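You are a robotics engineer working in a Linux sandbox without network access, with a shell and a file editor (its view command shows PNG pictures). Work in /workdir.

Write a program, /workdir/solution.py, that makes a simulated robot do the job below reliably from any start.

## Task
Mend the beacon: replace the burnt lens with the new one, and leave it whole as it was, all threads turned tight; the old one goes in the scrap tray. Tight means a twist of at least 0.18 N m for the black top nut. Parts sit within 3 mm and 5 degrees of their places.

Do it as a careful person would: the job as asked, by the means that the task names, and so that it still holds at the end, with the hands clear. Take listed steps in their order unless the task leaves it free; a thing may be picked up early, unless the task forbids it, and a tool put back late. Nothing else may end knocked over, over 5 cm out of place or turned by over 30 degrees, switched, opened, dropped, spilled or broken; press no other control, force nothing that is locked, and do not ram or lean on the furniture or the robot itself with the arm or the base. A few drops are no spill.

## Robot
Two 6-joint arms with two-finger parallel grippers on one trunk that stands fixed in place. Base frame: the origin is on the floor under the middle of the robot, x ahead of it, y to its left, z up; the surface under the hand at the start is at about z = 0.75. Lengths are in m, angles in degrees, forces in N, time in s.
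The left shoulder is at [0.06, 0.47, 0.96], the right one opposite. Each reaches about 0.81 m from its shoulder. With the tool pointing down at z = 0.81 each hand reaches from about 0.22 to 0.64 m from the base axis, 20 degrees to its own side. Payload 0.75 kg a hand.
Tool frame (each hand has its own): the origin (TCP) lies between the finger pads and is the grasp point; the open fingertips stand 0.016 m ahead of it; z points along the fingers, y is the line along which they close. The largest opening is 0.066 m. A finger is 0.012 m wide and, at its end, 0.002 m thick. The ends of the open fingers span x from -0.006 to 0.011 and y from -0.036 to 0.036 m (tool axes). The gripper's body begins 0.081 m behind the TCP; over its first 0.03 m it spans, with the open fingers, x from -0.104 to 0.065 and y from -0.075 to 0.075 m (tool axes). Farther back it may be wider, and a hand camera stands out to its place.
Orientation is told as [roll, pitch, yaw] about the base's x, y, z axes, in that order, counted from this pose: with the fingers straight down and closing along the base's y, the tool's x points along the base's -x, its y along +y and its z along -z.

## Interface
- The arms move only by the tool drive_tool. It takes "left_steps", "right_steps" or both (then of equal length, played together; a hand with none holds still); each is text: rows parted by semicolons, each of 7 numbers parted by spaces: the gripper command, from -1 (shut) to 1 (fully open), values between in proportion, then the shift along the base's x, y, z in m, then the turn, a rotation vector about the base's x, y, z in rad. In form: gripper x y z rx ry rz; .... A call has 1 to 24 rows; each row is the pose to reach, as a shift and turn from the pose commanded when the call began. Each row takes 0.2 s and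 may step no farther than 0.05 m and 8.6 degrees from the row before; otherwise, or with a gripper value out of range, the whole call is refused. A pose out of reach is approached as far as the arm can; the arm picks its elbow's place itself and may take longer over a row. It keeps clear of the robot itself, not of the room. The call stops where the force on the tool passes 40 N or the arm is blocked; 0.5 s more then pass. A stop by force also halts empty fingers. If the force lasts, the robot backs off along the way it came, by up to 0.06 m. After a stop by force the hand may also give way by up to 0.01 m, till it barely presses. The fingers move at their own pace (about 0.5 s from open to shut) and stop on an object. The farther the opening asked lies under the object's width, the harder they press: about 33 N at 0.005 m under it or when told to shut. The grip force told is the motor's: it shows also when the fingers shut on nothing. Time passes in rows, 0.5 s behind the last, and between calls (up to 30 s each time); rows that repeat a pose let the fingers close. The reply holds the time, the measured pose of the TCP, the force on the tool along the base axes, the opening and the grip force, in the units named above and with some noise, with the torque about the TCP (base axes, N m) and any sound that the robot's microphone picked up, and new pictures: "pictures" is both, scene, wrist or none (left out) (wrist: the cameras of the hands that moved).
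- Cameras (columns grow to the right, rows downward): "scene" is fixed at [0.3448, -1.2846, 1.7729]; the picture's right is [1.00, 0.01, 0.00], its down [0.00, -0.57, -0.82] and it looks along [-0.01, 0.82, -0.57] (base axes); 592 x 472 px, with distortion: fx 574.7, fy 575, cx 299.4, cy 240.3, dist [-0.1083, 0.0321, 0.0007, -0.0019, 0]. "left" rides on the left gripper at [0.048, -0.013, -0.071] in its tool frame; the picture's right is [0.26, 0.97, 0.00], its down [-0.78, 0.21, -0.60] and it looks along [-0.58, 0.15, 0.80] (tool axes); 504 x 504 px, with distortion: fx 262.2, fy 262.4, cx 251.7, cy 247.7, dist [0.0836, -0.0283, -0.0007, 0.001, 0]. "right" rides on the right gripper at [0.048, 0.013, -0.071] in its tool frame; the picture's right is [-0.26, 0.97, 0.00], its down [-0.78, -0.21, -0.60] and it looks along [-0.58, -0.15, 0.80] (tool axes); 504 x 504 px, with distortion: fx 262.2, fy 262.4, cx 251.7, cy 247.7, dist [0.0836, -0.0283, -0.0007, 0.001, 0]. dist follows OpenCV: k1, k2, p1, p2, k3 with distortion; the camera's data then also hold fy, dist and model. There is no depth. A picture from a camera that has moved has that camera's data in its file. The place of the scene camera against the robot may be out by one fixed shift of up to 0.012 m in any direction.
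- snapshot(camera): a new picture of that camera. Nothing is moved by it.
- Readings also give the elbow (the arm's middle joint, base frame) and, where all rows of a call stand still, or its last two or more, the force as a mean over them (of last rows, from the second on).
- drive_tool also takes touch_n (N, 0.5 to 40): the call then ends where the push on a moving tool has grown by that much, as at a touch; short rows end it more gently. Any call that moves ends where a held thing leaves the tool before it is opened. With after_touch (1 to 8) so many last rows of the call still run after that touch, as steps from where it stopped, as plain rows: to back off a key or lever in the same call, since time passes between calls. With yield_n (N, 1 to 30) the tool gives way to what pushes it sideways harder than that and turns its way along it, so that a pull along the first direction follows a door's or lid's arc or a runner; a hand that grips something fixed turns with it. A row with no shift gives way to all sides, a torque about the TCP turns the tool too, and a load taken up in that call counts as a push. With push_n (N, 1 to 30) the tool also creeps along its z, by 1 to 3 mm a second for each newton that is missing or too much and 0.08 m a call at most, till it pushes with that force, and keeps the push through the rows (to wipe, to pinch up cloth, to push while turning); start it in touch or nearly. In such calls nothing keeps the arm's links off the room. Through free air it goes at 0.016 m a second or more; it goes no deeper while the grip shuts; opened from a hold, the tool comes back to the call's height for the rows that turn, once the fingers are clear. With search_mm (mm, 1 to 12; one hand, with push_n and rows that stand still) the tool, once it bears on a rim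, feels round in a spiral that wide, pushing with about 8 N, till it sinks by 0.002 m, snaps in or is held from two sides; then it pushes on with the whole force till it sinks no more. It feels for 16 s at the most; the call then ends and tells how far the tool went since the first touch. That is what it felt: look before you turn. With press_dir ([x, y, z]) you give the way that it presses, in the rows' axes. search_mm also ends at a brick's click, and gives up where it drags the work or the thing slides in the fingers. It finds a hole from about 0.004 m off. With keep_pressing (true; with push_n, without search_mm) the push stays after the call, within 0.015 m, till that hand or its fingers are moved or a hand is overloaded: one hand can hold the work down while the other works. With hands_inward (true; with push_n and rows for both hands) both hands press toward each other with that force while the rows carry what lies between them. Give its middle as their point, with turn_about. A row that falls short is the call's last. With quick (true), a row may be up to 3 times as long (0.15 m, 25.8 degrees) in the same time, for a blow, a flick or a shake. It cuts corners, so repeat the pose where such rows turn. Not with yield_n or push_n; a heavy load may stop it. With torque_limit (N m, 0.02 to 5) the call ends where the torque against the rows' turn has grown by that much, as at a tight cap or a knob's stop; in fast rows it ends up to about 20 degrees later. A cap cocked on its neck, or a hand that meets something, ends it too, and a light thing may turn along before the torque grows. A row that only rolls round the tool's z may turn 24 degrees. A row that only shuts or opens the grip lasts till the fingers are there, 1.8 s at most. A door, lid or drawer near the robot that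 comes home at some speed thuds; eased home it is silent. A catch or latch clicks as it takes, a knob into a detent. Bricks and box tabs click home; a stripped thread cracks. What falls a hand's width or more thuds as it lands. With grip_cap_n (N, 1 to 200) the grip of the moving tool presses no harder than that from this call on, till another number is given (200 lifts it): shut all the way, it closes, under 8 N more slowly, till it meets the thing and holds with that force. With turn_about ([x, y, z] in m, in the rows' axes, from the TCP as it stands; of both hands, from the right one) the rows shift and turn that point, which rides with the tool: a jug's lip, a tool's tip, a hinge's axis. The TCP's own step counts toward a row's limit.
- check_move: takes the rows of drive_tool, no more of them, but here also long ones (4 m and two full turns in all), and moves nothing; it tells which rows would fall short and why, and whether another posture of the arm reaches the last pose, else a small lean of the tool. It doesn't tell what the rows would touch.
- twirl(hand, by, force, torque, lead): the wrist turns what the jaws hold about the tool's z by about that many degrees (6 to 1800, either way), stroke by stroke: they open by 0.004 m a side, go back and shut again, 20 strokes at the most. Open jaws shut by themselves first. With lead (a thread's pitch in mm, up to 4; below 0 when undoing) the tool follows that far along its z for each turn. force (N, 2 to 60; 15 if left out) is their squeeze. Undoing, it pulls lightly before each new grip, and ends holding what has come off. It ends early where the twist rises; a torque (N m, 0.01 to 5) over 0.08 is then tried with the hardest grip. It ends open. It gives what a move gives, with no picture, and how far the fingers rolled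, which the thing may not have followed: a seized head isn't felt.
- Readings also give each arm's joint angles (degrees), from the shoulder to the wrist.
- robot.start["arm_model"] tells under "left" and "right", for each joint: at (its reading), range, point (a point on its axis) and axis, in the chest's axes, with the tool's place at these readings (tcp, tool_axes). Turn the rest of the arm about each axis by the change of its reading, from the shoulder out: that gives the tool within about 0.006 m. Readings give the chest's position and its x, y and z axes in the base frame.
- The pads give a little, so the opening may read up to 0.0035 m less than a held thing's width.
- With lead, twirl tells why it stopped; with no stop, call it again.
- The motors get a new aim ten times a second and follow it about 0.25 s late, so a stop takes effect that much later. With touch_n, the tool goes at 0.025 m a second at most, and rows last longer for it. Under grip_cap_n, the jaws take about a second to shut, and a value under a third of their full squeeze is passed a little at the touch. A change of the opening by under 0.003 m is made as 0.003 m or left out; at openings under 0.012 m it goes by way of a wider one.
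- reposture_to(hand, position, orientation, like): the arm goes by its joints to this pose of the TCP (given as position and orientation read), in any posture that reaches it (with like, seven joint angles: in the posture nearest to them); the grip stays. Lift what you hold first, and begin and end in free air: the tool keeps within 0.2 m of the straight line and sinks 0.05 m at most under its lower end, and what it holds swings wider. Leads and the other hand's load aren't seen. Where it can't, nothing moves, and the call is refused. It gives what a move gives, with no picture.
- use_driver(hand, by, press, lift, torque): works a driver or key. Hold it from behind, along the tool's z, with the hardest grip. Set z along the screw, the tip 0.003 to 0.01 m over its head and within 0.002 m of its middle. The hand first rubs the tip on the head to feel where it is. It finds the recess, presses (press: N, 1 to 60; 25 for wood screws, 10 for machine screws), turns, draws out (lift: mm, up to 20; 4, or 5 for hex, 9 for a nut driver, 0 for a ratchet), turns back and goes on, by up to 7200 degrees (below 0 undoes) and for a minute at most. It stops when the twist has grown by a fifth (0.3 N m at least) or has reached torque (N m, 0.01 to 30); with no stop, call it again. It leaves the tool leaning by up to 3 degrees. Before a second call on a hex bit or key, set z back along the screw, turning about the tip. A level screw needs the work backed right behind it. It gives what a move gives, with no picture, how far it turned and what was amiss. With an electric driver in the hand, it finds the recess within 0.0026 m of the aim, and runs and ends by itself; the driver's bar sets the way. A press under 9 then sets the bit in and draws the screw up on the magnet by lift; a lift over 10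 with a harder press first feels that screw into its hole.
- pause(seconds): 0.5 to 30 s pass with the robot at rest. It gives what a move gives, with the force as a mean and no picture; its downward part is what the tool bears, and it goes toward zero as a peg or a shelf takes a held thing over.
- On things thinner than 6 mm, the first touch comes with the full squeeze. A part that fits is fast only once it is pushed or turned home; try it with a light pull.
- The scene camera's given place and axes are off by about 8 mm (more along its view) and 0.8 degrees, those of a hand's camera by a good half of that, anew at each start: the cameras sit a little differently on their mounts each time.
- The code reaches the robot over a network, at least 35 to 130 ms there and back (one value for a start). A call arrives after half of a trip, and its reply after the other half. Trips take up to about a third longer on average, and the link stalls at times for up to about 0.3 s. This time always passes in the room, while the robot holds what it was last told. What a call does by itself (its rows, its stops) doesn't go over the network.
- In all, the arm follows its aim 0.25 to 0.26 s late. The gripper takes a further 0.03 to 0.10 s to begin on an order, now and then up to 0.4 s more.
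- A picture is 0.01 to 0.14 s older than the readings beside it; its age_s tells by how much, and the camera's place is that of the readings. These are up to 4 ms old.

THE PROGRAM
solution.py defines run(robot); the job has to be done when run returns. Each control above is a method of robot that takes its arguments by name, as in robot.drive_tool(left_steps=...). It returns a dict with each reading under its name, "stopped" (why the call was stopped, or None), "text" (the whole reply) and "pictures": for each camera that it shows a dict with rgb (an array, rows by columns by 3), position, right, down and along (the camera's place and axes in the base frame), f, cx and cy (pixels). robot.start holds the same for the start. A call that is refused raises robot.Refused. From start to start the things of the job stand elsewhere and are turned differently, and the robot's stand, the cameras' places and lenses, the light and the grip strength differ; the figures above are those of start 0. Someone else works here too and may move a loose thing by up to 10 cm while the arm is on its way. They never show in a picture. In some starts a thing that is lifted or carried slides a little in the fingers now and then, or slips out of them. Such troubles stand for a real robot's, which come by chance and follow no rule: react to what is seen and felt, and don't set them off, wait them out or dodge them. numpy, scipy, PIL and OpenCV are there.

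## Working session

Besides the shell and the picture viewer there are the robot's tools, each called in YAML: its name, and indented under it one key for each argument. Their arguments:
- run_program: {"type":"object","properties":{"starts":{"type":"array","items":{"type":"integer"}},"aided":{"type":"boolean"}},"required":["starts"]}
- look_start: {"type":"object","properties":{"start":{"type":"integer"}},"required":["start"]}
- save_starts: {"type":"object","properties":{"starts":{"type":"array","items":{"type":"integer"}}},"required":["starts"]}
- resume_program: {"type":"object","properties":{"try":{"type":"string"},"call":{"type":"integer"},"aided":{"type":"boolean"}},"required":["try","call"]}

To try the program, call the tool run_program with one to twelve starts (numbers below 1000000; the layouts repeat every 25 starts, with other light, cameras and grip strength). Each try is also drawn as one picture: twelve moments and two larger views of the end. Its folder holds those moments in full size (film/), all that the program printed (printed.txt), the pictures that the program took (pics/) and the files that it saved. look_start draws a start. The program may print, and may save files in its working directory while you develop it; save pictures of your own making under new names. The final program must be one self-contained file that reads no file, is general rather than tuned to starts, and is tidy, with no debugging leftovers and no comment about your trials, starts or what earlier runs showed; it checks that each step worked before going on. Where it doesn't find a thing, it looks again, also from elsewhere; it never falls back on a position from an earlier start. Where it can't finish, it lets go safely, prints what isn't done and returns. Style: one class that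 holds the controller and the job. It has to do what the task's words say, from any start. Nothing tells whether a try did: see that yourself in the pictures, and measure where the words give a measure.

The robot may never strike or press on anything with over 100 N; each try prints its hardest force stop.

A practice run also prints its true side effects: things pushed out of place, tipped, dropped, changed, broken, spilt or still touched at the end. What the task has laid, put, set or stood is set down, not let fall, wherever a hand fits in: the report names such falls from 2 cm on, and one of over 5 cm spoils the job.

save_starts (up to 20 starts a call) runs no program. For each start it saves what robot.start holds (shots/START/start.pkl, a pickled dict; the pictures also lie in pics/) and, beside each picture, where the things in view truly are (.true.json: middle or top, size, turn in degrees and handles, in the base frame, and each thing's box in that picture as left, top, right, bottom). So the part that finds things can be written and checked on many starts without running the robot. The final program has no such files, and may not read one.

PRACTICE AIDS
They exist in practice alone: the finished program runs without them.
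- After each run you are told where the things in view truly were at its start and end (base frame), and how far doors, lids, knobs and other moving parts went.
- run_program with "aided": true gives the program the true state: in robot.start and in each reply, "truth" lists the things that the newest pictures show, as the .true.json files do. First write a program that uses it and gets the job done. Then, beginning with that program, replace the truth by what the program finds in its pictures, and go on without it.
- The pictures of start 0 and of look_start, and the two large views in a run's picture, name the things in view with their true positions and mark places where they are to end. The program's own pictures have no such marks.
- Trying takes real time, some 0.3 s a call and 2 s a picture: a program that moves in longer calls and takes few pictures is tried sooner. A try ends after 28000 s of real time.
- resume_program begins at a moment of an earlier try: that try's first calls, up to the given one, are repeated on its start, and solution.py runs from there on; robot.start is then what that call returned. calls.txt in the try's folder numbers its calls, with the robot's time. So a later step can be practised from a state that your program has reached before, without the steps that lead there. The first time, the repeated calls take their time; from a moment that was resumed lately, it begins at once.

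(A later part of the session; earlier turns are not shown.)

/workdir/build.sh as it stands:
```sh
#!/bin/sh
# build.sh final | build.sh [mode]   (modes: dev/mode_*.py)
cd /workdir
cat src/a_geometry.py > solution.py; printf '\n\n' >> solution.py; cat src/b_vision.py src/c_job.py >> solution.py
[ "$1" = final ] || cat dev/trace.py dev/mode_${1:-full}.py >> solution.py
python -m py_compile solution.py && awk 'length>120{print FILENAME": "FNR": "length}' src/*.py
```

```bash
cd /workdir && cp dev/final_030.py solution.py && ./build.sh final && cmp solution.py dev/final_030.py && echo same && wc -l src/*.py && grep -n "    def " src/c_job.py
```

```text
same
  151 src/a_geometry.py
  341 src/b_vision.py
 1022 src/c_job.py
 1514 total
90:    def __init__(self, robot):
106:    def make_arm(self, hand):
122:    def read(self, reply):
134:    def tool(self, arm, q=None, state=None):
139:    def joints_for(self, arm, goal):
143:    def camera(self, view, state=None):
146:    def beacon(self, state=None):
150:    def on_rod(self, height):
153:    def at_rod(self, place):
156:    def facing_beacon(self, T):
159:    def seat(self, name):
164:    def load(self, arm):
167:    def azimuth(self, arm, point):
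172:    def give(self, arm, q):
179:    def anchor(self, arm):
186:    def drive(self, arm, track, **options):
211:    def between(self, arm, start, end, t):
217:    def line(self, arm, start, end, pace):
223:    def move(self, arm, goal, pace=0.015, **options):
226:    def rise(self, arm, height, pace=0.015, **options):
229:    def reach(self, arm, goal, pace=0.015, **options):
238:    def aim(self, arm, point, target):
246:    def open(self, arm):
250:    def shut(self, arm, name, force):
255:    def lower(self, arm, floor):
268:    def solids(self, arm):
283:    def strain(self, arm, q, loaded=False):
304:    def rate(self, arm, poses):
309:    def travel(self, arm, goal):
311:        def corners(T, scatter):
317:        def leg_cost(start, end):
339:    def rest(self, arm):
344:    def grips(self, arm, places, held):
359:    def spots(self, room, clear):
370:    def berths(self):
379:    def parking(self, name, origin, goal):
391:    def look(self, arm):
405:    def calibrate_camera(self, arm, view):
415:    def view_of(self, arm, target, swing=0.0, lean=0.25, distance=0.26):
426:    def nearest_arms(self, point):
429:    def search(self, hint):
438:    def locate(self, view, name, seen, expected):
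448:    def confirm(self, view, name, place, span):
455:    def study(self, name, middle):
467:    def study_nut(self, middle):
481:    def is_on_rod(self, view, name, within):
486:    def shows(self, view, place, radius, colour):
492:    def sight_beacon(self, view):
499:    def learn(self, view, seen):
501:        def miss(state):
522:    def chart(self, view):
534:    def vote(self, votes):
542:    def spot(self, view, name, where=True):
550:    def lose(self, name, hint):
557:    def find_beacon(self, views=()):
576:    def find(self, name):
599:    def survey(self):
623:    def face_beacon(self, arm, T):
634:    def shift(self, name, to_tray=False, park=False):
664:    def tray_floor(self):
667:    def in_tray(self, name):
670:    def pick(self, arm, name, place, T):
707:    def close_in(self, arm, goal):
711:    def lift_clear(self, arm):
718:    def bearing(self, arm, place, above):
722:    def set_down(self, arm, places, costs, ground):
747:    def let_go(self, arm):
755:    def thread(self, arm):
770:    def feel_for_rod(self, arm, offset):
782:    def put_aside(self, arm):
793:    def carry_beacon(self, targets, costs):
834:    def plan_strokes(self):
850:    def swing_of(self, stroke):
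854:    def wind(self, stroke, swing, pace=0.36, **options):
867:    def regrip(self, stroke, swing, force):
881:    def unscrew(self):
889:    def tighten(self):
919:    def looks_whole(self, swing):
924:    def check(self):
937:    def step(self):
975:    def recover(self):
981:    def leave(self):
992:    def undone(self):
999:    def attempt(self, action):
1009:    def run(self):
```

```bash
cd /workdir && ls runs | tail -20 && ls runs/030_start273 && cat runs/030_start273/printed.txt
```

```text
029_start222
029_start226
029_start235
029_start237
030_start260
030_start262
030_start263
030_start264
030_start265
030_start266
030_start267
030_start268
030_start269
030_start270
030_start271
030_start273
031_start263
031_start269
031_start271
031_start273
calls.txt
film
film.png
pics
printed.txt
solution.py
The beacon is mended.
```

```bash
cd /workdir && sed -n 1,345p src/c_job.py
```

```text
# ---- what the planner works with

def upright(position):
    return pose(position=position)


def rest_pose(side):
    return pose(tool_rotation(-side, 0.1), [0.21, 0.33 * side, 1.07])


def holding(name, lean):
    """A part's pose in the frame of a tool that grips it with this lean against its axis."""
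    R, height = tool_rotation(0, lean).T, GRIP_HEIGHT[name] if np.cos(lean) > -0.5 else HEIGHT[name] / 2
    return pose(R, PAD * [name != "nut", 1, 1] - height * R[:, 2])


def middle_of(name, place):
    return apply(place, HEIGHT[name] / 2 * UP)


def centred(name, rotation, middle):
    return pose(rotation, middle - HEIGHT[name] / 2 * rotation[..., 2])


def flipped(name, place):
    return place @ pose(pitched(np.pi), HEIGHT[name] * UP)


def aligned(rotation, axis):
    """The rotation, tilted a little so that its z lies along axis."""
    return turn(np.cross(rotation[:3, 2], axis)) @ rotation[:3, :3]


def settled(name, place):
    """A measured pose, less the tilt that is only noise. Of the parts, only the nut has a top and a bottom."""
    if place[2, 2] < -0.3 and name != "nut":
        place = flipped(name, place)
    axis = place[:3, 2]
    true = np.sign(axis[2]) * UP if abs(axis[2]) > 0.993 else unit(axis * [1, 1, 0]) if abs(axis[2]) < 0.2 else axis
    return centred(name, aligned(place, true), middle_of(name, place))


def hull_of(radius, height):
    return np.vstack([radius * ring(24), radius * ring(24) + height * UP])


def hand_spheres():
    """The open hand as rows of centre (tool frame) and radius."""
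    fingers = [tip + t * (root - tip) for hull in finger_hulls(OPEN) for tip, root in zip(hull[[0, 1, 2, 0]], hull[3:])
               for t in (0, 0.12, 0.26, 0.42, 0.6, 0.85, 1.2)]
    body = grid([-0.08, -0.04, 0, 0.04], [-0.05, 0, 0.05], [-0.106], [0.025])
    return np.vstack([np.c_[fingers, np.zeros(len(fingers))], body, [0.05, 0, -0.085, 0.022], [0, 0, -0.15, 0.05]])


def distance_to(solid, points):
    """A solid is a pose and, in its frame, a square's half width, a radius around that, and its lower and upper end."""
    T, half, radius, low, high = solid
    x, y, z = np.moveaxis(apply(inverse(T), points), -1, 0)
    side = np.hypot((abs(x) - half).clip(0), (abs(y) - half).clip(0)) - radius
    return np.hypot(side.clip(0), np.maximum(low - z, z - high).clip(0))


def distance_to_wall(dish, points):
    depth = dish[2, 3] + HEIGHT["dish"] - points[..., 2]
    wall = RADIUS["dish"] - DISH_FLARE * depth.clip(0)
    return np.hypot(length(points[..., :2] - dish[:2, 3]) - wall, np.minimum(depth, 0))


def cell(points):
    x, y = (np.moveaxis(points[..., :2] - [MAP_X[0], MAP_Y[0]], -1, 0) / CELL).round().astype(int)
    return x.clip(0, len(MAP_X) - 1), y.clip(0, len(MAP_Y) - 1)


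def penalty(value, fine, least):
    return ((fine - value) / (fine - least)).clip(0, 2) ** 2 + BARRED * (value < least)


def cheapest(cost):
    return np.unravel_index(cost.argmin(), cost.shape)


def require(condition, trouble):
    if not condition:
        raise RuntimeError(trouble)


class BeaconRepair:
    def __init__(self, robot):
        self.robot, self.random = robot, np.random.default_rng(0)
        self.arms = [self.make_arm(hand) for hand in HANDS]
        self.read(robot.start)
        # For each arm six joint offsets and a shift of its foot; then the beacon's x, y, z and turn.
        spread = np.r_[np.radians([1.2, 1.0, 1.2, 3.0, 2.5, 3.0]), 0.004, 0.004, 0.003]
        self.state, self.covariance = np.zeros(22), np.diag(np.r_[spread, spread, np.zeros(4)] ** 2)
        self.stack, self.unscrewed, self.tight, self.cocked = list(BROKEN), 0.0, False, False
        self.places = {name: upright([0.4, 0.0, TABLE]) for name in ("new", "tray")}
        self.missing, self.home, self.dish, self.failed_grips = {"beacon", "new", "tray"}, None, None, []
        self.votes = np.zeros((len(MAP_X), len(MAP_Y)))
        self.vote(self.votes)
        self.surveyed, self.checked, self.troubles = False, False, Counter()

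    # ---- readings and the calibrated arms

    def make_arm(self, hand):
        start, first = self.robot.start, 9 * HANDS.index(hand)
        model, chest = start["arm_model"][hand], np.array(start["chest position"])
        points = chest + np.array(model["point"])[JOINTS]
        T = pose(np.transpose(model["tool_axes"]), chest + model["tcp"])
        links = length(np.diff([points[1], points[2], points[4], T[:3, 3]], axis=0))
        arm = SimpleNamespace(hand=hand, side=np.sign(points[1, 1]), shoulder=points[1], errors=slice(first, first + 9),
                              links=np.array([0, *links[:2], 0, links[2], 0]), grip=1.0, part=None, held=None,
                              origin=None, resting=True, mounts=[])
        q = arm.sighted = backward(arm, T)
        arm.signs = np.sign((chain(arm, q)[1] * np.array(model["axis"])[JOINTS]).sum(1))
        arm.zero = q - arm.signs * np.radians(model["at"])[JOINTS]
        arm.limits = np.sort(arm.signs * np.radians(np.add(model["range"], [2, -2]))[JOINTS].T + arm.zero, 0)
        arm.mount = inverse(forward(arm, q)) @ make_view(start["pictures"][hand]).T
        return arm

    def read(self, reply):
        """Takes in a reply; the tool's pose, which is told more finely, refines the joint angles."""
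        for arm in self.arms:
            told = {key[len(arm.hand) + 1:]: value for key, value in reply.items() if key.startswith(arm.hand)}
            q = arm.signs * np.radians(told["joint angles"])[JOINTS] + arm.zero
            rotation = Rotation.from_euler("xyz", told["orientation"], degrees=True).as_matrix() @ TOOL_DOWN
            weight = np.array([20, 20, 20, 4, 4, 4])
            miss, J = weight * gap(pose(rotation, told["position"]), forward(arm, q)), weight[:, None] * motions(arm, q)
            arm.q, arm.angles = q + np.linalg.solve(J.T @ J + np.eye(6), J.T @ miss), list(told["joint angles"])
            arm.width, arm.push, arm.twist = told["width"], told["contact_force"][2], told["torque"][2]
        return reply

    def tool(self, arm, q=None, state=None):
        """Where the tool truly is at the joint readings q."""
        errors = (self.state if state is None else state)[arm.errors]
        return shifted(forward(arm, (arm.q if q is None else q) + errors[:6]), errors[6:])

    def joints_for(self, arm, goal):
        errors = self.state[arm.errors]
        return backward(arm, shifted(goal, -errors[6:])) - errors[:6]

    def camera(self, view, state=None):
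        return self.tool(view.arm, view.q, state) @ view.arm.mount

    def beacon(self, state=None):
        state = self.state if state is None else state
        return pose(yawed(state[21]), state[18:21])

    def on_rod(self, height):
        return upright(self.state[18:21] + height * UP)

    def at_rod(self, place):
        return length(place[:2, 3] - self.state[18:20]) < 0.02

    def facing_beacon(self, T):
        return pose(T[..., :3, :3], self.state[18:21] - 0.225 * T[..., :3, 2])

    def seat(self, name):
        """The height in the beacon at which a part sits, or will sit."""
        below = self.stack[:self.stack.index(name)] if name in self.stack else self.stack
        return seat_height(below) + (name == "nut") * PITCH * np.clip(self.unscrewed, 0, THREAD_TURNS)

    def load(self, arm):
        return self.tool(arm) @ arm.held

    def azimuth(self, arm, point):
        return np.arctan2(*(point - arm.shoulder)[1::-1])

    # ---- moving

    def give(self, arm, q):
        """How far each joint sags under the weight it bears, and how far friction holds it back."""
        T, axes, points = chain(arm, q)
        wrist, tip = ((np.cross(UP, point - points) * axes).sum(1) for point in (points[4], T[:3, 3]))
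        sag = -np.radians(0.7) * wrist - (SOFTNESS + np.radians(3.3) * (arm.part == "beacon")) * tip
        return sag, DEAD_BAND + np.minimum(0.62 * abs(sag), 0.02) * np.eye(6)[1]

    def anchor(self, arm):
        """Commands the pose that the arm is in; rows count from the commanded pose, which a stop leaves unknown."""
        arm.command = forward(arm, arm.q + self.give(arm, arm.q)[0])
        angles = Rotation.from_matrix(arm.command[:3, :3] @ TOOL_DOWN).as_euler("xyz", degrees=True)
        self.read(self.robot.reposture_to(hand=arm.hand, position=arm.command[:3, 3].tolist(),
                                          orientation=angles.tolist(), like=arm.angles))

    def drive(self, arm, track, **options):
        """Sends the joints along track, each led by its sag and friction. Tells why it stopped, if it did."""
        for first in range(0, len(track), 24):
            last, aims, lead = arm.q, [], backward(arm, arm.command) - arm.q
            slack = lead - self.give(arm, arm.q)[0]
            for q in np.clip(track[first:first + 24], *arm.limits):
                way = np.sign(q - last) * (abs(q - last) > 2e-4)
                last = np.where(way != 0, q, last)
                sag, band = self.give(arm, last)
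                slack = np.where(way != 0, way * np.clip(way * slack, 0.9 * band, band + 0.005), slack)
                lead = lead + np.clip(slack + sag - lead, -0.04, 0.04)
                aims.append(forward(arm, last + lead))
            rows = ";".join(" ".join(f"{v:.6f}" for v in (arm.grip, *gap(aim, arm.command))) for aim in aims)
            reply = self.read(self.robot.drive_tool(**{f"{arm.hand}_steps": rows}, **options))
            arm.command, stopped = aims[-1], reply["stopped"] or "out of reach" in reply["text"]
            if stopped or "push_n" in options:
                self.anchor(arm)
            if arm.part and arm.width < 1.3 * RADIUS[arm.part]:
                name, arm.part = arm.part, None
                self.lose(name, self.load(arm)[:3, 3])
                raise RuntimeError(f"the {TITLE[name]} slipped out of the fingers")
            if stopped:
                return stopped
        return None

    def between(self, arm, start, end, t):
        """Joint angles at the fractions t of the tool's straight way between two postures."""
        start, end, t = start[..., None, :], end[..., None, :], t[:, None]
        a, b = (self.tool(arm, q)[..., :3, 3] for q in (start, end))
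        return self.joints_for(arm, pose(self.tool(arm, start + t * (end - start))[..., :3, :3], a + t * (b - a)))

    def line(self, arm, start, end, pace):
        way = gap(self.tool(arm, end), self.tool(arm, start))
        rows = int(1.5 * max(length(way[:3]) / pace, length(way[3:]) / 0.1, length(end - start) / 0.12)) + 1
        t = np.linspace(0, 1, rows + 1)[1:]
        return self.between(arm, start, end, t * t * (3 - 2 * t))

    def move(self, arm, goal, pace=0.015, **options):
        return self.drive(arm, self.line(arm, arm.q, self.joints_for(arm, goal), pace), **options)

    def rise(self, arm, height, pace=0.015, **options):
        return self.move(arm, shifted(self.tool(arm), height * UP), pace, **options)

    def reach(self, arm, goal, pace=0.015, **options):
        """Goes straight to goal and makes up for what the soft joints leave out."""
        for _ in range(3):
            require(not self.move(arm, goal, pace, **options), "the hand met something")
            miss = gap(goal, self.tool(arm))[:3]
            if length(miss) < 0.002:
                return
        require(length(miss * [0.5, 0.5, 1]) < 0.005, "the hand didn't get to its place")

    def aim(self, arm, point, target):
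        """Swings a point (tool frame) over target with the wrist alone, whose joints make the finest steps."""
        for _ in range(6):
            miss, J = jacobian(lambda q: (apply(self.tool(arm, q), point) - target)[:2], arm.q)
            if length(miss) < 0.0005:
                return
            self.drive(arm, [arm.q - np.r_[0, 0, 0, 0.85 * np.linalg.solve(J[:, 3:5], miss).clip(-0.03, 0.03), 0]])

    def open(self, arm):
        arm.grip, arm.part = 1.0, None
        self.drive(arm, [arm.q])

    def shut(self, arm, name, force):
        arm.grip = -1.0
        self.drive(arm, [arm.q] * 3, grip_cap_n=force)
        return abs(arm.width + 0.0015 - 2 * RADIUS[name]) < 0.004

    def lower(self, arm, floor):
        """Lowers the load till it stands on something, and tells how far above the height floor that is."""
        height = self.load(arm)[2, 3] - floor
        for force in (4, 4, 8, 8, 14):
            goal = min(height, 0) - 0.006
            stopped = self.rise(arm, goal - height, 0.003, touch_n=force)
            height = self.load(arm)[2, 3] - floor
            if (stopped or height > goal + 0.003) and height < 0.0005 * force:
                break
        return height

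    # ---- planning

    def solids(self, arm):
        """What the hand keeps clear of. A lamp hangs over the back of the table and a shelf stands at its left end."""
        beacon, top = self.beacon(), seat_height(self.stack[:4])
        doubt = min(0.1, 0.01 + 2 * np.sqrt(self.covariance[18, 18])) * ("beacon" in self.missing)
        front, side = self.corner
        return [(upright(TABLE * UP), 2, 0, -1, 0), (upright([PLATFORM_FRONT - 1, 0, 0]), 1, 0, 0, PLATFORM_TOP),
                (upright([front + LAMP_BACK + 1, 0, 0]), 1, 0, LAMP_LOW, 2),
                (upright([front + HOOK_BACK + 1, side + SHELF_GAP + 1, 0]), 1, 0, HOOK_LOW, 2),
                (upright([front + SHELF_BACK + 1, side + SHELF_GAP + 1, 0]), 1, 0, 0, 2),
                (rest_pose(-arm.side) @ upright([-0.02, 0, 0]), 0, 0.1, -0.25, 0.016),
                (beacon, PLATE_HALF, 0, -0.03, PLATE_TOP), (beacon, 0, LENS_R + doubt, 0, top),
                (beacon, 0, NUT_R + doubt, 0, ROD_TOP + 0.018 * ("nut" in self.stack) + min(doubt, 0.03)),
                *[(place, 0, RADIUS[name], 0, HEIGHT[name]) for name, place in self.places.items()
                  if name != "tray" and name not in self.missing]]

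    def strain(self, arm, q, loaded=False):
        """What postures cost: little with joints and hand well clear, BARRED or more where they are out of bounds."""
        spare = np.minimum(q - arm.limits[0], arm.limits[1] - q).min(-1)
        cost = (penalty(spare, 0.25, 0.03) + 2 * penalty(q[..., 2], 0.75, 0.33) + penalty(q[..., 4], 0.6, 0.25)
                + penalty(-abs(q[..., 3]), -0.5, -1.8) + 0.05 * q[..., 5] ** 2)
        possible, spheres, errors = cost < BARRED, HAND_SPHERES, self.state[arm.errors]
        if loaded:
            size = np.hypot(RADIUS[arm.part], HEIGHT[arm.part] / 2)
            spheres = np.vstack([spheres, np.r_[middle_of(arm.part, arm.held), size]])
        T, _, joints = chain(arm, q[possible] + errors[:6])
        forearm = joints[:, 4:5] + np.array([[0], [0.3], [0.6]]) * (joints[:, 2:3] - joints[:, 4:5])
        points = np.concatenate([apply(T, spheres[:, :3]), forearm], 1) + errors[6:]
        radii = np.r_[spheres[:, 3], 0.05, 0.045, 0.045]
        near = sum(2 * penalty((distance_to(solid, points) - radii).min(1), 0.02, 0.002) for solid in self.solids(arm))
        if self.dish is not None:
            near += 25 * (1 - (distance_to_wall(self.dish, points) - radii).min(1) / 0.014).clip(0, 1.2) ** 2
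        over_clutter = (1 - (self.space[cell(points)] - radii) / 0.015).clip(0, 1)
        low = ((TABLE + 0.07 + radii - points[..., 2]) / 0.04).clip(0, 1) ** 2
        cost[possible] += near + (over_clutter * low) @ (0.1 + 300 * radii)
        return cost

    def rate(self, arm, poses):
        """The strain of tool poses; once a trouble recurs, chance has a say, so that the choice changes."""
        cost = self.strain(arm, self.joints_for(arm, poses))
        return cost + 0.3 * (max(self.troubles.values(), default=1) - 1) * self.random.random(cost.shape)

    def travel(self, arm, goal):
        """Takes the best way to goal by two corners, each above or drawn back from an end. The other arm makes room."""
        def corners(T, scatter):
            back, height = grid([0, 0.07, 0.15], [0, 0.9, 0.97, 1.03]).T[..., None]
            homeward = unit(np.array([0, 0.2 * arm.side, T[2, 3]]) - T[:3, 3])
            shift = back * homeward + (height - T[2, 3]).clip(0) * UP
            return self.joints_for(arm, shifted(T, shift + self.random.normal(0, scatter, shift.shape)))

        def leg_cost(start, end):
            strain = self.strain(arm, self.between(arm, start, end, np.linspace(0, 1, 17)[1:]), bool(arm.part))
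            far = length((self.tool(arm, end) - self.tool(arm, start))[..., :3, 3]) + 0.02 * length(end - start)
            return far * (1 + strain.mean(-1)) + BARRED * (strain.max(-1) > worst)

        for other in self.arms:
            if other is not arm:
                self.rest(other)
        worst = self.strain(arm, arm.q[None], bool(arm.part))[0] + BARRED / 2
        end, least, stops = self.joints_for(arm, goal), BARRED, None
        for scatter in (0, 0.02, 0.04, 0.04, 0.07, 0.07, 0.1, 0.1):
            first, second = corners(self.tool(arm), scatter), corners(goal, scatter)
            cost = leg_cost(arm.q, first)[:, None] + leg_cost(first[:, None], second) + leg_cost(second, end)
            if cost.min() < least:
                least, stops = cost.min(), [arm.q, first[cheapest(cost)[0]], second[cheapest(cost)[1]], end]
            if least < 1 + 10 * scatter:
                break
        require(stops, "there is no clear way for the hand")
        arm.resting = False
        legs = [self.line(arm, a, b, 0.035) for a, b in zip(stops, stops[1:]) if length(b - a) > 1e-3]
        require(not self.drive(arm, np.vstack(legs or [end])), "the hand met something on its way")

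    def rest(self, arm):
        if not arm.resting:
            self.travel(arm, rest_pose(arm.side))
            arm.resting = True

    def grips(self, arm, places, held):
        """For each place and heading, the tool's pose with a part so held standing there, and what that costs."""
```

```bash
cd /workdir && sed -n 620,1022p src/c_job.py
```

```text
                self.lose(name, self.locate(view, name, found, self.places[name])[:3, 3])
        self.surveyed = True

    def face_beacon(self, arm, T):
        """Looks at the beacon with the tool turned as in T."""
        self.travel(arm, self.facing_beacon(T))
        view = self.look(arm)
        if not self.sight_beacon(view):
            self.missing.add("beacon")
            raise RuntimeError("the beacon isn't where it was")
        return view

    # ---- moving parts

    def shift(self, name, to_tray=False, park=False):
        """Takes a part to the rod or the tray, by way of the table if it is to wait or no one grip serves both ends."""
        origin = self.on_rod(self.seat(name)) if name in self.stack else self.places[name]
        origins = np.array([origin, flipped(name, origin)][:1 + (name != "nut" and abs(origin[2, 2]) < 0.7)])
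        goal = self.tray_floor() if to_tray else self.on_rod(self.seat(name))
        spots, detour = self.parking(name, origin[:3, 3], goal[:3, 3])
        leans = LEANS if origin[2, 2] > 0.9 else np.r_[LEANS, RIGHTING_LEANS]
        options = [(arm, holding(name, lean)) for arm in self.arms for lean in leans]
        takes = [self.grips(arm, origins, held) for arm, held in options]
        put = np.array([self.grips(arm, goal[None], held)[1].min() for arm, held in options])
        stop = np.array([self.grips(arm, spots, held)[1].min(1) for arm, held in options])
        relay = np.full(len(options), np.inf)
        for _ in range(3):
            onward = detour + 2 + (stop + np.minimum(put, relay)[:, None]).min(0)
            relay = (stop + onward).min(1)
        costs = np.array([put + BARRED * park, relay]) + [cost.min() for _, cost in takes]
        if costs.min() >= BARRED:
            if name in self.places:
                self.lose(name, origin[:3, 3])
            raise RuntimeError(f"no grip serves to move the {TITLE[name]}")
        park, best = cheapest(costs)
        arm, (T, cost) = options[best][0], takes[best]
        self.pick(arm, name, origins[cheapest(cost)[0]], T[cheapest(cost)])
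        if park:
            self.set_down(arm, spots, onward, WOOD)
        elif to_tray:
            self.set_down(arm, goal[None], np.zeros(1), RED)
        else:
            self.thread(arm)

    def tray_floor(self):
        return upright([*self.places["tray"][:2, 3], TABLE + TRAY_FLOOR])

    def in_tray(self, name):
        return abs(apply(inverse(self.places["tray"]), middle_of(name, self.places[name]))[:2]).max() < 0.04

    def pick(self, arm, name, place, T):
        held, stacked = inverse(T) @ place, name in self.stack
        if stacked:
            self.face_beacon(arm, T)
            place = self.on_rod(self.seat(name))
        self.travel(arm, place @ inverse(held) @ upright(-HOVER * UP))
        if not stacked:
            expected, place = place, self.confirm(self.look(arm), name, place, 30)
            if place is None:
                self.lose(name, expected[:3, 3])
                raise RuntimeError(f"the {TITLE[name]} isn't where it was")
            self.places[name] = place
            place = place if place[:3, 2] @ expected[:3, 2] > 0 else flipped(name, place)
            place = pose(aligned(expected, place[:3, 2]), place[:3, 3])
            self.move(arm, place @ inverse(held) @ upright(-0.035 * UP))
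        try:
            self.close_in(arm, place @ inverse(held))
            require(self.shut(arm, name, 25), f"the fingers missed the {TITLE[name]}")
        except RuntimeError:
            self.failed_grips.append(self.tool(arm))
            self.let_go(arm)
            self.lose("beacon" if stacked else name, place[:3, 3])
            raise
        arm.held, arm.origin = inverse(self.tool(arm)) @ place, place
        if stacked:
            self.stack.pop()
        else:
            del self.places[name]
        arm.part, self.checked, self.cocked = name, False, False
        self.rise(arm, 0.015, 0.006)
        if stacked and name == "nut" and arm.push < -9 and self.unscrewed < THREAD_TURNS + 3:
            self.rise(arm, place[2, 3] - self.load(arm)[2, 3], 0.004)
            self.stack.append(name)
            self.unscrewed, arm.part = THREAD_TURNS - 1, None
            raise RuntimeError("the nut isn't free yet")
        self.lift_clear(arm)

    def close_in(self, arm, goal):
        self.reach(arm, goal, 0.008, touch_n=15)
        self.aim(arm, PAD, apply(goal, PAD))

    def lift_clear(self, arm):
        load = self.load(arm)
        height = self.state[20] + CLEAR if self.at_rod(load) else max(TABLE + HOVER, load[2, 3] + 0.02)
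        if height > load[2, 3]:
            require(not self.rise(arm, height - load[2, 3], 0.01), f"the {TITLE[arm.part]} is caught")
        self.look(arm)

    def bearing(self, arm, place, above):
        """The tool's pose that has the load over this place, with its axis as there."""
        return pose(aligned(self.load(arm), place[:3, 2]), place[:3, 3] + above * UP) @ inverse(arm.held)

    def set_down(self, arm, places, costs, ground):
        name, (T, cost) = arm.part, self.grips(arm, shifted(places, 0.01 * UP), arm.held)
        best = cheapest(cost + costs[:, None])
        require(cost[best] < BARRED, f"the {TITLE[name]} can't be set down as it is held")
        place = places[best[0]]
        self.travel(arm, shifted(T[best], (HOVER - 0.01) * UP))
        spot = upright([*middle_of(name, place)[:2], TABLE])
        free = ground is None or self.shows(self.look(arm), spot, 0.042 if ground == RED else 0.034, ground)
        if free:
            self.move(arm, self.bearing(arm, place, 0.035))
            self.move(arm, self.bearing(arm, place, 0.008), 0.008, touch_n=10)
            free = abs(self.lower(arm, place[2, 3])) < 0.008
        if not free:
            if ground == RED:
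                self.lose("tray", place[:3, 3])
            self.vote(-100 * (length(CELLS - spot[:3, 3]) < 0.03))
            raise RuntimeError(f"the place for the {TITLE[name]} isn't as it was")
        self.places[name] = settled(name, self.load(arm))
        self.let_go(arm)
        seen = self.confirm(self.look(arm), name, self.places[name], 16)
        if seen is None:
            self.lose(name, place[:3, 3])
        else:
            self.places[name] = seen

    def let_go(self, arm):
        arm.part = None
        self.anchor(arm)
        self.open(arm)
        back = self.tool(arm) @ upright(-HOVER * UP)
        if self.joints_for(arm, back)[2] > 0.25:
            self.move(arm, back, 0.012)

    def thread(self, arm):
        """Sets the load on the rod and slides it down to its seat."""
        name, seat = arm.part, self.seat(arm.part)
        T, cost = self.grips(arm, self.on_rod(seat)[None], arm.held)
        require(cost.min() < BARRED, f"the {TITLE[name]} can't be put on as it is held")
        self.face_beacon(arm, T[cheapest(cost)])
        self.travel(arm, self.bearing(arm, self.on_rod(0), CLEAR))
        require(any(self.feel_for_rod(arm, offset) for offset in PROBES), f"the {TITLE[name]} didn't go onto the rod")
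        floor = self.state[20] + seat
        if self.load(arm)[2, 3] > floor + 0.008:
            self.rise(arm, floor + 0.006 - self.load(arm)[2, 3], 0.008, touch_n=12)
        require(self.lower(arm, floor) < 0.005, f"the {TITLE[name]} didn't slide home")
        self.stack.append(name)
        self.let_go(arm)

    def feel_for_rod(self, arm, offset):
        """Lowers the load onto the rod's end, aimed this far off. Tells whether the rod went into its hole."""
        self.reach(arm, self.bearing(arm, self.on_rod(0), ROD_TOP + 0.007), 0.005)
        self.sight_beacon(self.look(arm))
        self.aim(arm, arm.held[:3, 3], self.state[18:21] + offset)
        entered = self.state[20] + ROD_TOP - 0.0023
        for force in (4, 7, 7):
            self.rise(arm, entered - 0.007 - self.load(arm)[2, 3], 0.003, touch_n=force)
            if self.load(arm)[2, 3] < entered:
                return True
        return False

    def put_aside(self, arm):
        """Frees a hand: its load goes onto the table or, with no room in reach, back to where it came from."""
        self.lift_clear(arm)
        spots, costs = self.parking(arm.part, self.load(arm)[:3, 3], self.state[18:21])
        if (self.grips(arm, shifted(spots, 0.01 * UP), arm.held)[1] + costs[:, None]).min() < BARRED:
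            self.set_down(arm, spots, costs, WOOD)
        elif self.at_rod(arm.origin) and "nut" not in self.stack:
            self.thread(arm)
        else:
            self.set_down(arm, arm.origin[None], np.zeros(1), None)

    def carry_beacon(self, targets, costs):
        """Lifts the whole beacon by its sounder and stands it on the table at the best of these places.

        Far out, the shoulder can hold this weight but not draw it in, so there the way has to keep its distance.
        """
        origin, options = self.state[18:21], []
        for arm, lean in itertools.product(self.arms, LEANS[:3]):
            T, cost = self.grips(arm, self.on_rod(0)[None], holding("beacon", lean))
            ways = (targets - origin)[:, None]
            cost = cost + self.rate(arm, shifted(T, ways)) + self.rate(arm, shifted(T, ways + 0.06 * UP)) + 6 * lean
            here, there = ((length((at - arm.shoulder)[..., :2]) - LADEN_REACH).clip(0) for at in (origin, targets))
            drawn = np.minimum(8000 * abs(there ** 2 - here ** 2), 60)
            cost += 10 * length(ways) + (2 * costs + drawn)[:, None]
            options.append((cost.min(), arm, T[0, cheapest(cost)[1]], targets[cheapest(cost)[0]]))
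        cost, arm, T, target = min(options, key=lambda option: option[0])
        require(cost < BARRED, "no grip serves to move the beacon")
        held = inverse(T) @ self.on_rod(0)
        self.face_beacon(arm, T)
        self.travel(arm, self.on_rod(0) @ inverse(held) @ upright(-0.04 * UP))
        self.close_in(arm, self.on_rod(0) @ inverse(held))
        require(self.shut(arm, "beacon", 200), "the fingers missed the beacon")
        arm.part, arm.held = "beacon", inverse(self.tool(arm)) @ self.beacon()
        try:
            for place in (target, origin):
                start, way = self.tool(arm), (place - self.load(arm)[:3, 3]) * [1, 1, 0]
                for shift in (0.03 * UP, way + 0.03 * UP):
                    require(not self.move(arm, shifted(start, shift), 0.005), "the beacon met something")
                if self.lower(arm, TABLE) < 0.008:
                    break
        except RuntimeError:
            if arm.part:
                self.lower(arm, TABLE)
            raise
        finally:
            if arm.part:
                self.lose("beacon", self.load(arm)[:3, 3])
                self.state[20] = self.load(arm)[2, 3]
                self.let_go(arm)

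    # ---- the nut

    def plan_strokes(self):
        """The arm, the hold and the headings of the longest strokes that can be made about the rod."""
        nut, options = self.on_rod(self.seat("nut")), []
        for arm, lean in itertools.product(self.arms, np.radians([0, 7, 12, 20])):
            swings, azimuth = np.radians(np.arange(0, 136, 9)), self.azimuth(arm, nut[:3, 3])
            T = nut @ pose(yawed(azimuth + np.outer(swings, [-1, 1]))) @ inverse(holding("nut", lean))
            cost = np.maximum.accumulate(self.rate(arm, T).max(1)) + 10 / (swings + 1e-3) + 8 * lean + (lean > 0)
            options.append((cost.min(), arm, holding("nut", lean), azimuth, swings[cost.argmin()]))
        cost, arm, held, azimuth, swing = min(options, key=lambda option: option[0])
        require(cost < BARRED, "no hand can turn the nut")
        if not self.sight_beacon(self.view_of(arm, nut[:3, 3] - 0.08 * UP, lean=0.1, distance=0.24)):
            self.missing.add("beacon")
            raise RuntimeError("the beacon isn't where it was")
        self.travel(arm, self.on_rod(self.seat("nut")) @ pose(yawed(azimuth)) @ inverse(held))
        return SimpleNamespace(arm=arm, held=held, middle=pose(yawed(azimuth)), swing=swing)

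    def swing_of(self, stroke):
        T = inverse(stroke.middle) @ self.tool(stroke.arm) @ stroke.held
        return np.arctan2(T[1, 0], T[0, 0])

    def wind(self, stroke, swing, pace=0.36, **options):
        """Turns the hand about the rod to this swing, counterclockwise from above. Tells why it stopped, if it did."""
        arm, before, rod = stroke.arm, self.swing_of(stroke), self.on_rod(0)
        plumb = stroke.held[2, 2] < -0.999
        angles = np.linspace(0, swing - before, int(abs(swing - before) / (pace if plumb else 0.11)) + 2)[1:]
        if plumb:
            track = arm.q - np.outer(angles, np.eye(6)[5])
        else:
            track = self.joints_for(arm, rod @ pose(yawed(angles)) @ inverse(rod) @ self.tool(arm))
        stopped = self.drive(arm, track, **options)
        self.unscrewed += (arm.grip < 0) * (self.swing_of(stroke) - before) / (2 * np.pi)
        return stopped

    def regrip(self, stroke, swing, force):
        arm = stroke.arm
        if arm.grip < 0:
            self.open(arm)
        require(not self.wind(stroke, swing), "the hand met something")
        self.sight_beacon(self.look(arm))
        nut = self.on_rod(self.seat("nut")) @ stroke.middle @ pose(yawed(self.swing_of(stroke)))
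        if length(gap(nut @ inverse(stroke.held), self.tool(arm))[:3]) > 0.002:
            self.reach(arm, nut @ inverse(stroke.held), 0.005)
        self.aim(arm, apply(stroke.held, GRIP_HEIGHT["nut"] * UP), nut[:3, 3])
        if not self.shut(arm, "nut", force):
            self.missing.add("beacon")
            raise RuntimeError("the fingers missed the nut")

    def unscrew(self):
        stroke = self.plan_strokes()
        while self.unscrewed < THREAD_TURNS + 0.4:
            self.regrip(stroke, -stroke.swing, 200)
            left = 2 * np.pi * (THREAD_TURNS + 0.45 - self.unscrewed)
            require(not self.wind(stroke, min(stroke.swing, left - stroke.swing)), "the nut didn't turn")
        self.let_go(stroke.arm)

    def tighten(self):
        """Runs the nut down with a grip that slips before the beacon turns, then draws it tight by small steps."""
        stroke, drags, snug = self.plan_strokes(), [], False
        arm, self.unscrewed = stroke.arm, min(self.unscrewed, THREAD_TURNS)
        while not self.tight:
            if self.unscrewed < -2.5:
                self.unscrewed = THREAD_TURNS
                raise RuntimeError("the nut doesn't draw tight")
            self.regrip(stroke, min(0.4, stroke.swing) if snug else stroke.swing, 200 if snug else 18)
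            drag = np.median(drags) if drags else 0.07
            if snug:
                twists = [0.0]
                while len(twists) < 3 or len(twists) < 5 and np.mean(twists[-2:]) < 0.27:
                    self.wind(stroke, self.swing_of(stroke) - 0.09)
                    twists = sorted([*twists, arm.twist - drag])
                self.tight, snug = np.mean(twists[-2:]) > 0.24, False
            elif self.unscrewed > THREAD_TURNS - 0.5:
                self.wind(stroke, -stroke.swing, push_n=3, press_dir=[0, 0, -1])
            else:
                stopped = self.wind(stroke, -stroke.swing, 0.36 if self.unscrewed > 1.2 else 0.2, torque_limit=0.2)
                snug = bool(stopped) or arm.twist > drag + 0.15
                drags += [arm.twist] * (not snug)
        self.let_go(arm)
        if self.unscrewed > 1.5:
            self.tight, self.cocked = False, True
            raise RuntimeError("the nut jams before it is down")
        self.unscrewed = 0.0

    # ---- the job

    def looks_whole(self, swing):
        view = self.view_of(self.nearest_arms(self.state[18:21])[0], self.state[18:21] + 0.09 * UP, swing, 0.45)
        return (self.sight_beacon(view) and self.is_on_rod(view, "nut", 0.005)
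                and likeness(view, "beacon", MENDED, (inverse(self.camera(view)) @ self.beacon())[None])[0] > 0.5)

    def check(self):
        """Looks the finished work over."""
        require(any(map(self.looks_whole, (0, 0.7, -0.7, 1.4))), "the beacon doesn't look whole")
        floor = self.tray_floor()[:3, 3]
        view = self.view_of(self.nearest_arms(floor)[0], floor)
        for name in ("tray", "burnt"):
            seen = self.confirm(view, name, self.places[name], 10)
            if seen is None:
                self.lose(name, floor)
            else:
                self.places[name] = seen
        self.checked = True

    def step(self):
        """Does what is next, going by how things stand; False once nothing is left."""
        holder = next((arm for arm in self.arms if arm.part), None)
        sound = self.stack == MENDED[:len(self.stack)] and not self.cocked
        if not self.surveyed:
            self.survey()
        elif holder:
            self.put_aside(holder)
        elif "beacon" in self.missing:
            self.find_beacon()
        elif "new" in self.missing and self.state[20] > TABLE + 0.015:
            self.home = self.state[18:20].copy() if self.home is None else self.home
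            self.lose("new", self.home)
            self.carry_beacon(*self.berths())
        elif self.missing:
            self.find(min(self.missing))
        elif self.home is not None and length(self.places["new"][:2, 3] - self.home) < 0.11:
            self.shift("new", park=True)
        elif self.home is not None and length(self.state[18:20] - self.home) > 0.015:
            self.carry_beacon(np.array([[*self.home, TABLE]]), np.zeros(1))
        elif self.home is not None:
            self.home = None
        elif not sound and self.stack[-1] == "nut" and self.unscrewed < THREAD_TURNS + 0.4:
            self.unscrew()
        elif not sound:
            self.shift(self.stack[-1], to_tray=self.stack[-1] == "burnt", park=self.stack[-1] != "burnt")
        elif not self.in_tray("burnt"):
            self.shift("burnt", to_tray=True)
        elif self.stack != MENDED:
            self.shift(MENDED[len(self.stack)])
        elif not self.tight:
            self.tighten()
        elif not self.checked:
            self.check()
        else:
            return False
        return True

    def recover(self):
        for arm in self.arms:
            self.anchor(arm)
            if arm.grip < 0 and not arm.part:
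                self.open(arm)

    def leave(self):
        for arm in self.arms:
            for _ in range(3):
                if arm.part:
                    self.attempt(lambda: self.put_aside(arm))
            if arm.part:
                self.lower(arm, TABLE)
                self.let_go(arm)
        for arm in self.arms:
            self.rest(arm)

    def undone(self):
        burnt_away = "burnt" in self.places and not self.missing & {"burnt", "tray"} and self.in_tray("burnt")
        tasks = (("the burnt lens isn't in the scrap tray", burnt_away), ("the new lens isn't in", "new" in self.stack),
                 ("the beacon isn't whole", len(self.stack) == len(MENDED)), ("the nut isn't drawn tight", self.tight),
                 ("the work isn't checked", self.checked))
        return [task for task, done in tasks if not done]

    def attempt(self, action):
        try:
            return action()
        except (RuntimeError, np.linalg.LinAlgError, self.robot.Refused) as trouble:
            print(f"Trouble: {trouble}.")
            self.troubles[str(trouble)] += 1
            if action != self.recover:
                self.attempt(self.recover)
            return True

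    def run(self):
        for _ in range(100):
            if max(self.troubles.values(), default=0) > 5 or not self.attempt(self.step):
                break
        self.attempt(self.leave)
        print("Not done: " + "; ".join(self.undone()) + "." if self.undone() else "The beacon is mended.")


HAND_SPHERES = hand_spheres()
PROBES = np.vstack([[0, 0, 0], 0.0014 * ring(5)[[0, 2, 4, 1, 3]], 0.0026 * ring(7)])


def run(robot):
    BeaconRepair(robot).run()
```

View /workdir/runs/030_start273/film.png

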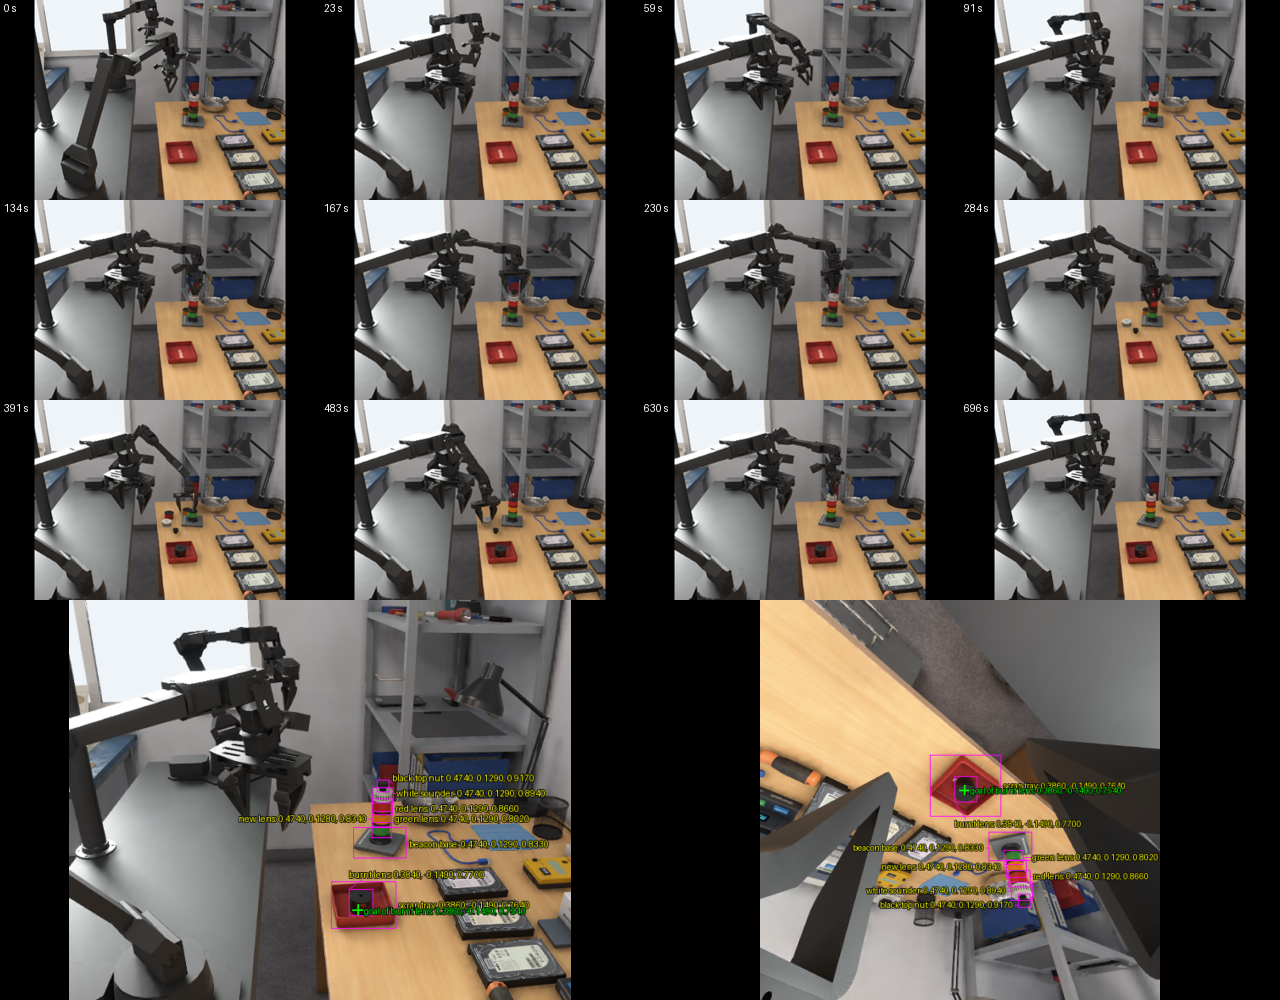

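```bash
cd /workdir && cat /tmp/s3.py; echo ------; cat /tmp/c2.py; echo ------; cat /tmp/s2.py; echo -----; cat build.sh; echo ----; cat dev/sub.py; ls dev; ls runs/031_start273
```

```text
import sys,glob,pickle,numpy as np,re
# where does the beacon move? print truth changes with the calls in between
for d in sorted(sum([glob.glob(f'/workdir/runs/{a}') for a in sys.argv[1:]],[])):
    C=pickle.load(open(d+'/calls.pkl','rb')); L=open(d+'/dev.txt').read().split('\n'); last=None
    print(d[14:])
    for i,(n,k,o) in enumerate(C):
        t=[t for t in o.get('truth',[]) if t['name']=='beacon base']
        if not t: continue
        p=np.r_[np.array(t[0]['centre'][:2])*1e3,t[0]['yaw']]
        if last is not None and (np.abs(p-last[1])[:2].max()>2.5 or abs(p[2]-last[1][2])>2.5):
            print('  calls',last[0]+1,i+1,'moved',p-last[1])
            for l in L:
                if l[:4].strip().isdigit() and last[0]+1<int(l[:4])<=i+1 and re.search(r'(wind|shut|aim|reach|lower|rise)\(',l): print('        ',re.sub(r'stopped in row (\d+).*?(turns|tcp-B)',r'STOP\1 \2',l)[:170])
        last=i,p
------
import pickle,sys,glob
C=pickle.load(open(glob.glob('/workdir/runs/'+sys.argv[1])[0]+'/calls.pkl','rb')); h=sys.argv[4]
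for i in range(int(sys.argv[2]),int(sys.argv[3])+1):
    n,k,o=C[i-1]
    if h+'_position' not in o: continue
    rows=k.get(h+'_steps','').split(';')
    print(i,n[:5],len(rows),[round(float(x)*1e3) for x in rows[-1].split()[1:4]],'t',o['t'],[round(x*1e3) for x in o[h+'_position']],o[h+'_orientation'],o[h+'_joint angles'],'F',o[h+'_contact_force'],(o['stopped'] or '')[:70])
------
import sys,glob,re,numpy as np
for d in sorted(sum([glob.glob(f'/workdir/runs/{a}*') for a in sys.argv[1:]],[])):
    L=open(d+'/dev.txt').read().split('\n'); i=[k for k,l in enumerate(L) if 'tighten()' in l]
    if not i: continue
    out=[]; y=None; drags=[]
    for l in L[i[0]:]:
        m=re.search(r'learn.*true \[(.*)\] (\S+) tilt',l)
        if m:
            p=np.array(m.group(1).split()[:2],float); a=float(m.group(2))
            if y is None: y0,p0=a,p
            elif abs(a-y)>1.5: out.append('<%d>'%(a-y))
            y=a
        if 'plan_strokes' in l: out.append(l.split('->')[1].split('  ')[-1][-24:].replace('swing ','').replace('lean ','l'))
        if 'wind(' in l and 'w 2' in l:
            M=float(l.split()[-1]); F=float(l.split()[-3])
            if 'torque_limit' in l:
                if 'stopped' in l: out.append('S(%s)'%re.search(r'turns (\S+)',l).group(1))
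                else: drags.append(M)
            elif 'push_n' not in l: out.append('%.2f/%d'%(M,F))
    print(d[14:],'drag %.2f'%np.median(drags),' '.join(out),'| total %d deg %d mm'%(y-y0,np.hypot(*(p-p0))))
-----
#!/bin/sh
# build.sh final | build.sh [mode]   (modes: dev/mode_*.py)
cd /workdir
cat src/a_geometry.py > solution.py; printf '\n\n' >> solution.py; cat src/b_vision.py src/c_job.py >> solution.py
[ "$1" = final ] || cat dev/trace.py dev/mode_${1:-full}.py >> solution.py
python -m py_compile solution.py && awk 'length>120{print FILENAME": "FNR": "length}' src/*.py
----
A,B,C='/workdir/src/a_geometry.py','/workdir/src/b_vision.py','/workdir/src/c_job.py'
def sub(f,a,b):
    s=open(f).read(); assert s.count(a)==1,(f,s.count(a),a); open(f,'w').write(s.replace(a,b))
def between(f,a,b,new):
    "replace from the start of a up to (not including) b"
    s=open(f).read(); assert s.count(a)==1,(s.count(a),a); i=s.index(a); k=s.index(b,i+1); open(f,'w').write(s[:i]+new+s[k:])
M.pkl
base.py
c0.py
core.py
dbg.py
e1.py
e10.py
e11.py
e12.py
e13.py
e2.py
e3.py
e4.py
e5.py
e6.py
e7.py
e8.py
e9.py
final_027.py
final_030.py
g.npy
h1.py
kin.py
layouts.pkl
lg.sh
mkstatic.py
mock.py
mode_full.py
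mode_survey.py
mont.py
off.py
off2.py
off3.py
sh.sh
static.pkl
sub.py
t1.py
t2.py
t3.py
t4.py
t5.py
t6.py
t7.py
t8.py
trace.py
vis.py
calls.pkl
calls.txt
dev.txt
film
film.png
job.pkl
ov
pics
printed.txt
solution.py
```

```bash
cd /workdir && python3 /tmp/s3.py 031_start273 | cut -c1-220 | tail -60; python3 /tmp/s2.py 031 | cut -c1-250 | tail -30
```

```text
031_start273
  calls 436 437 moved [-3. -2. -4.]
          437   625   wind(, -2.3562, 0.3600, torque_limit=0.2000) -> None turns 4.05 tcp-B [ -4.1  -3.0 189.7] w 25.8 Fz -0.3 M 0.07
  calls 461 462 moved [-4. -2. -4.]
          462   658   wind(, -2.3562, 0.3600, torque_limit=0.2000) -> None turns 2.55 tcp-B [ -5.5  -3.3 185.7] w 25.8 Fz -0.9 M 0.07
031_start263 drag 0.05 left 135 l0 <-4> <-2> <-2> <-4> S(0.18) 0.28/0 0.31/4 0.43/0 | total -13 deg 9 mm
031_start269 drag 0.07 left 135 l0 <-3> <-2> S(0.16) <-3> 0.37/0 0.42/0 | total -8 deg 7 mm
031_start271 drag 0.07 left 135 l0 <-4> <-2> S(0.20) <-2> 0.36/2 0.39/2 | total -7 deg 5 mm
031_start273 drag 0.07 left 135 l0 <-4> <-4> S(0.18) 0.41/2 0.40/2 | total -12 deg 12 mm
```

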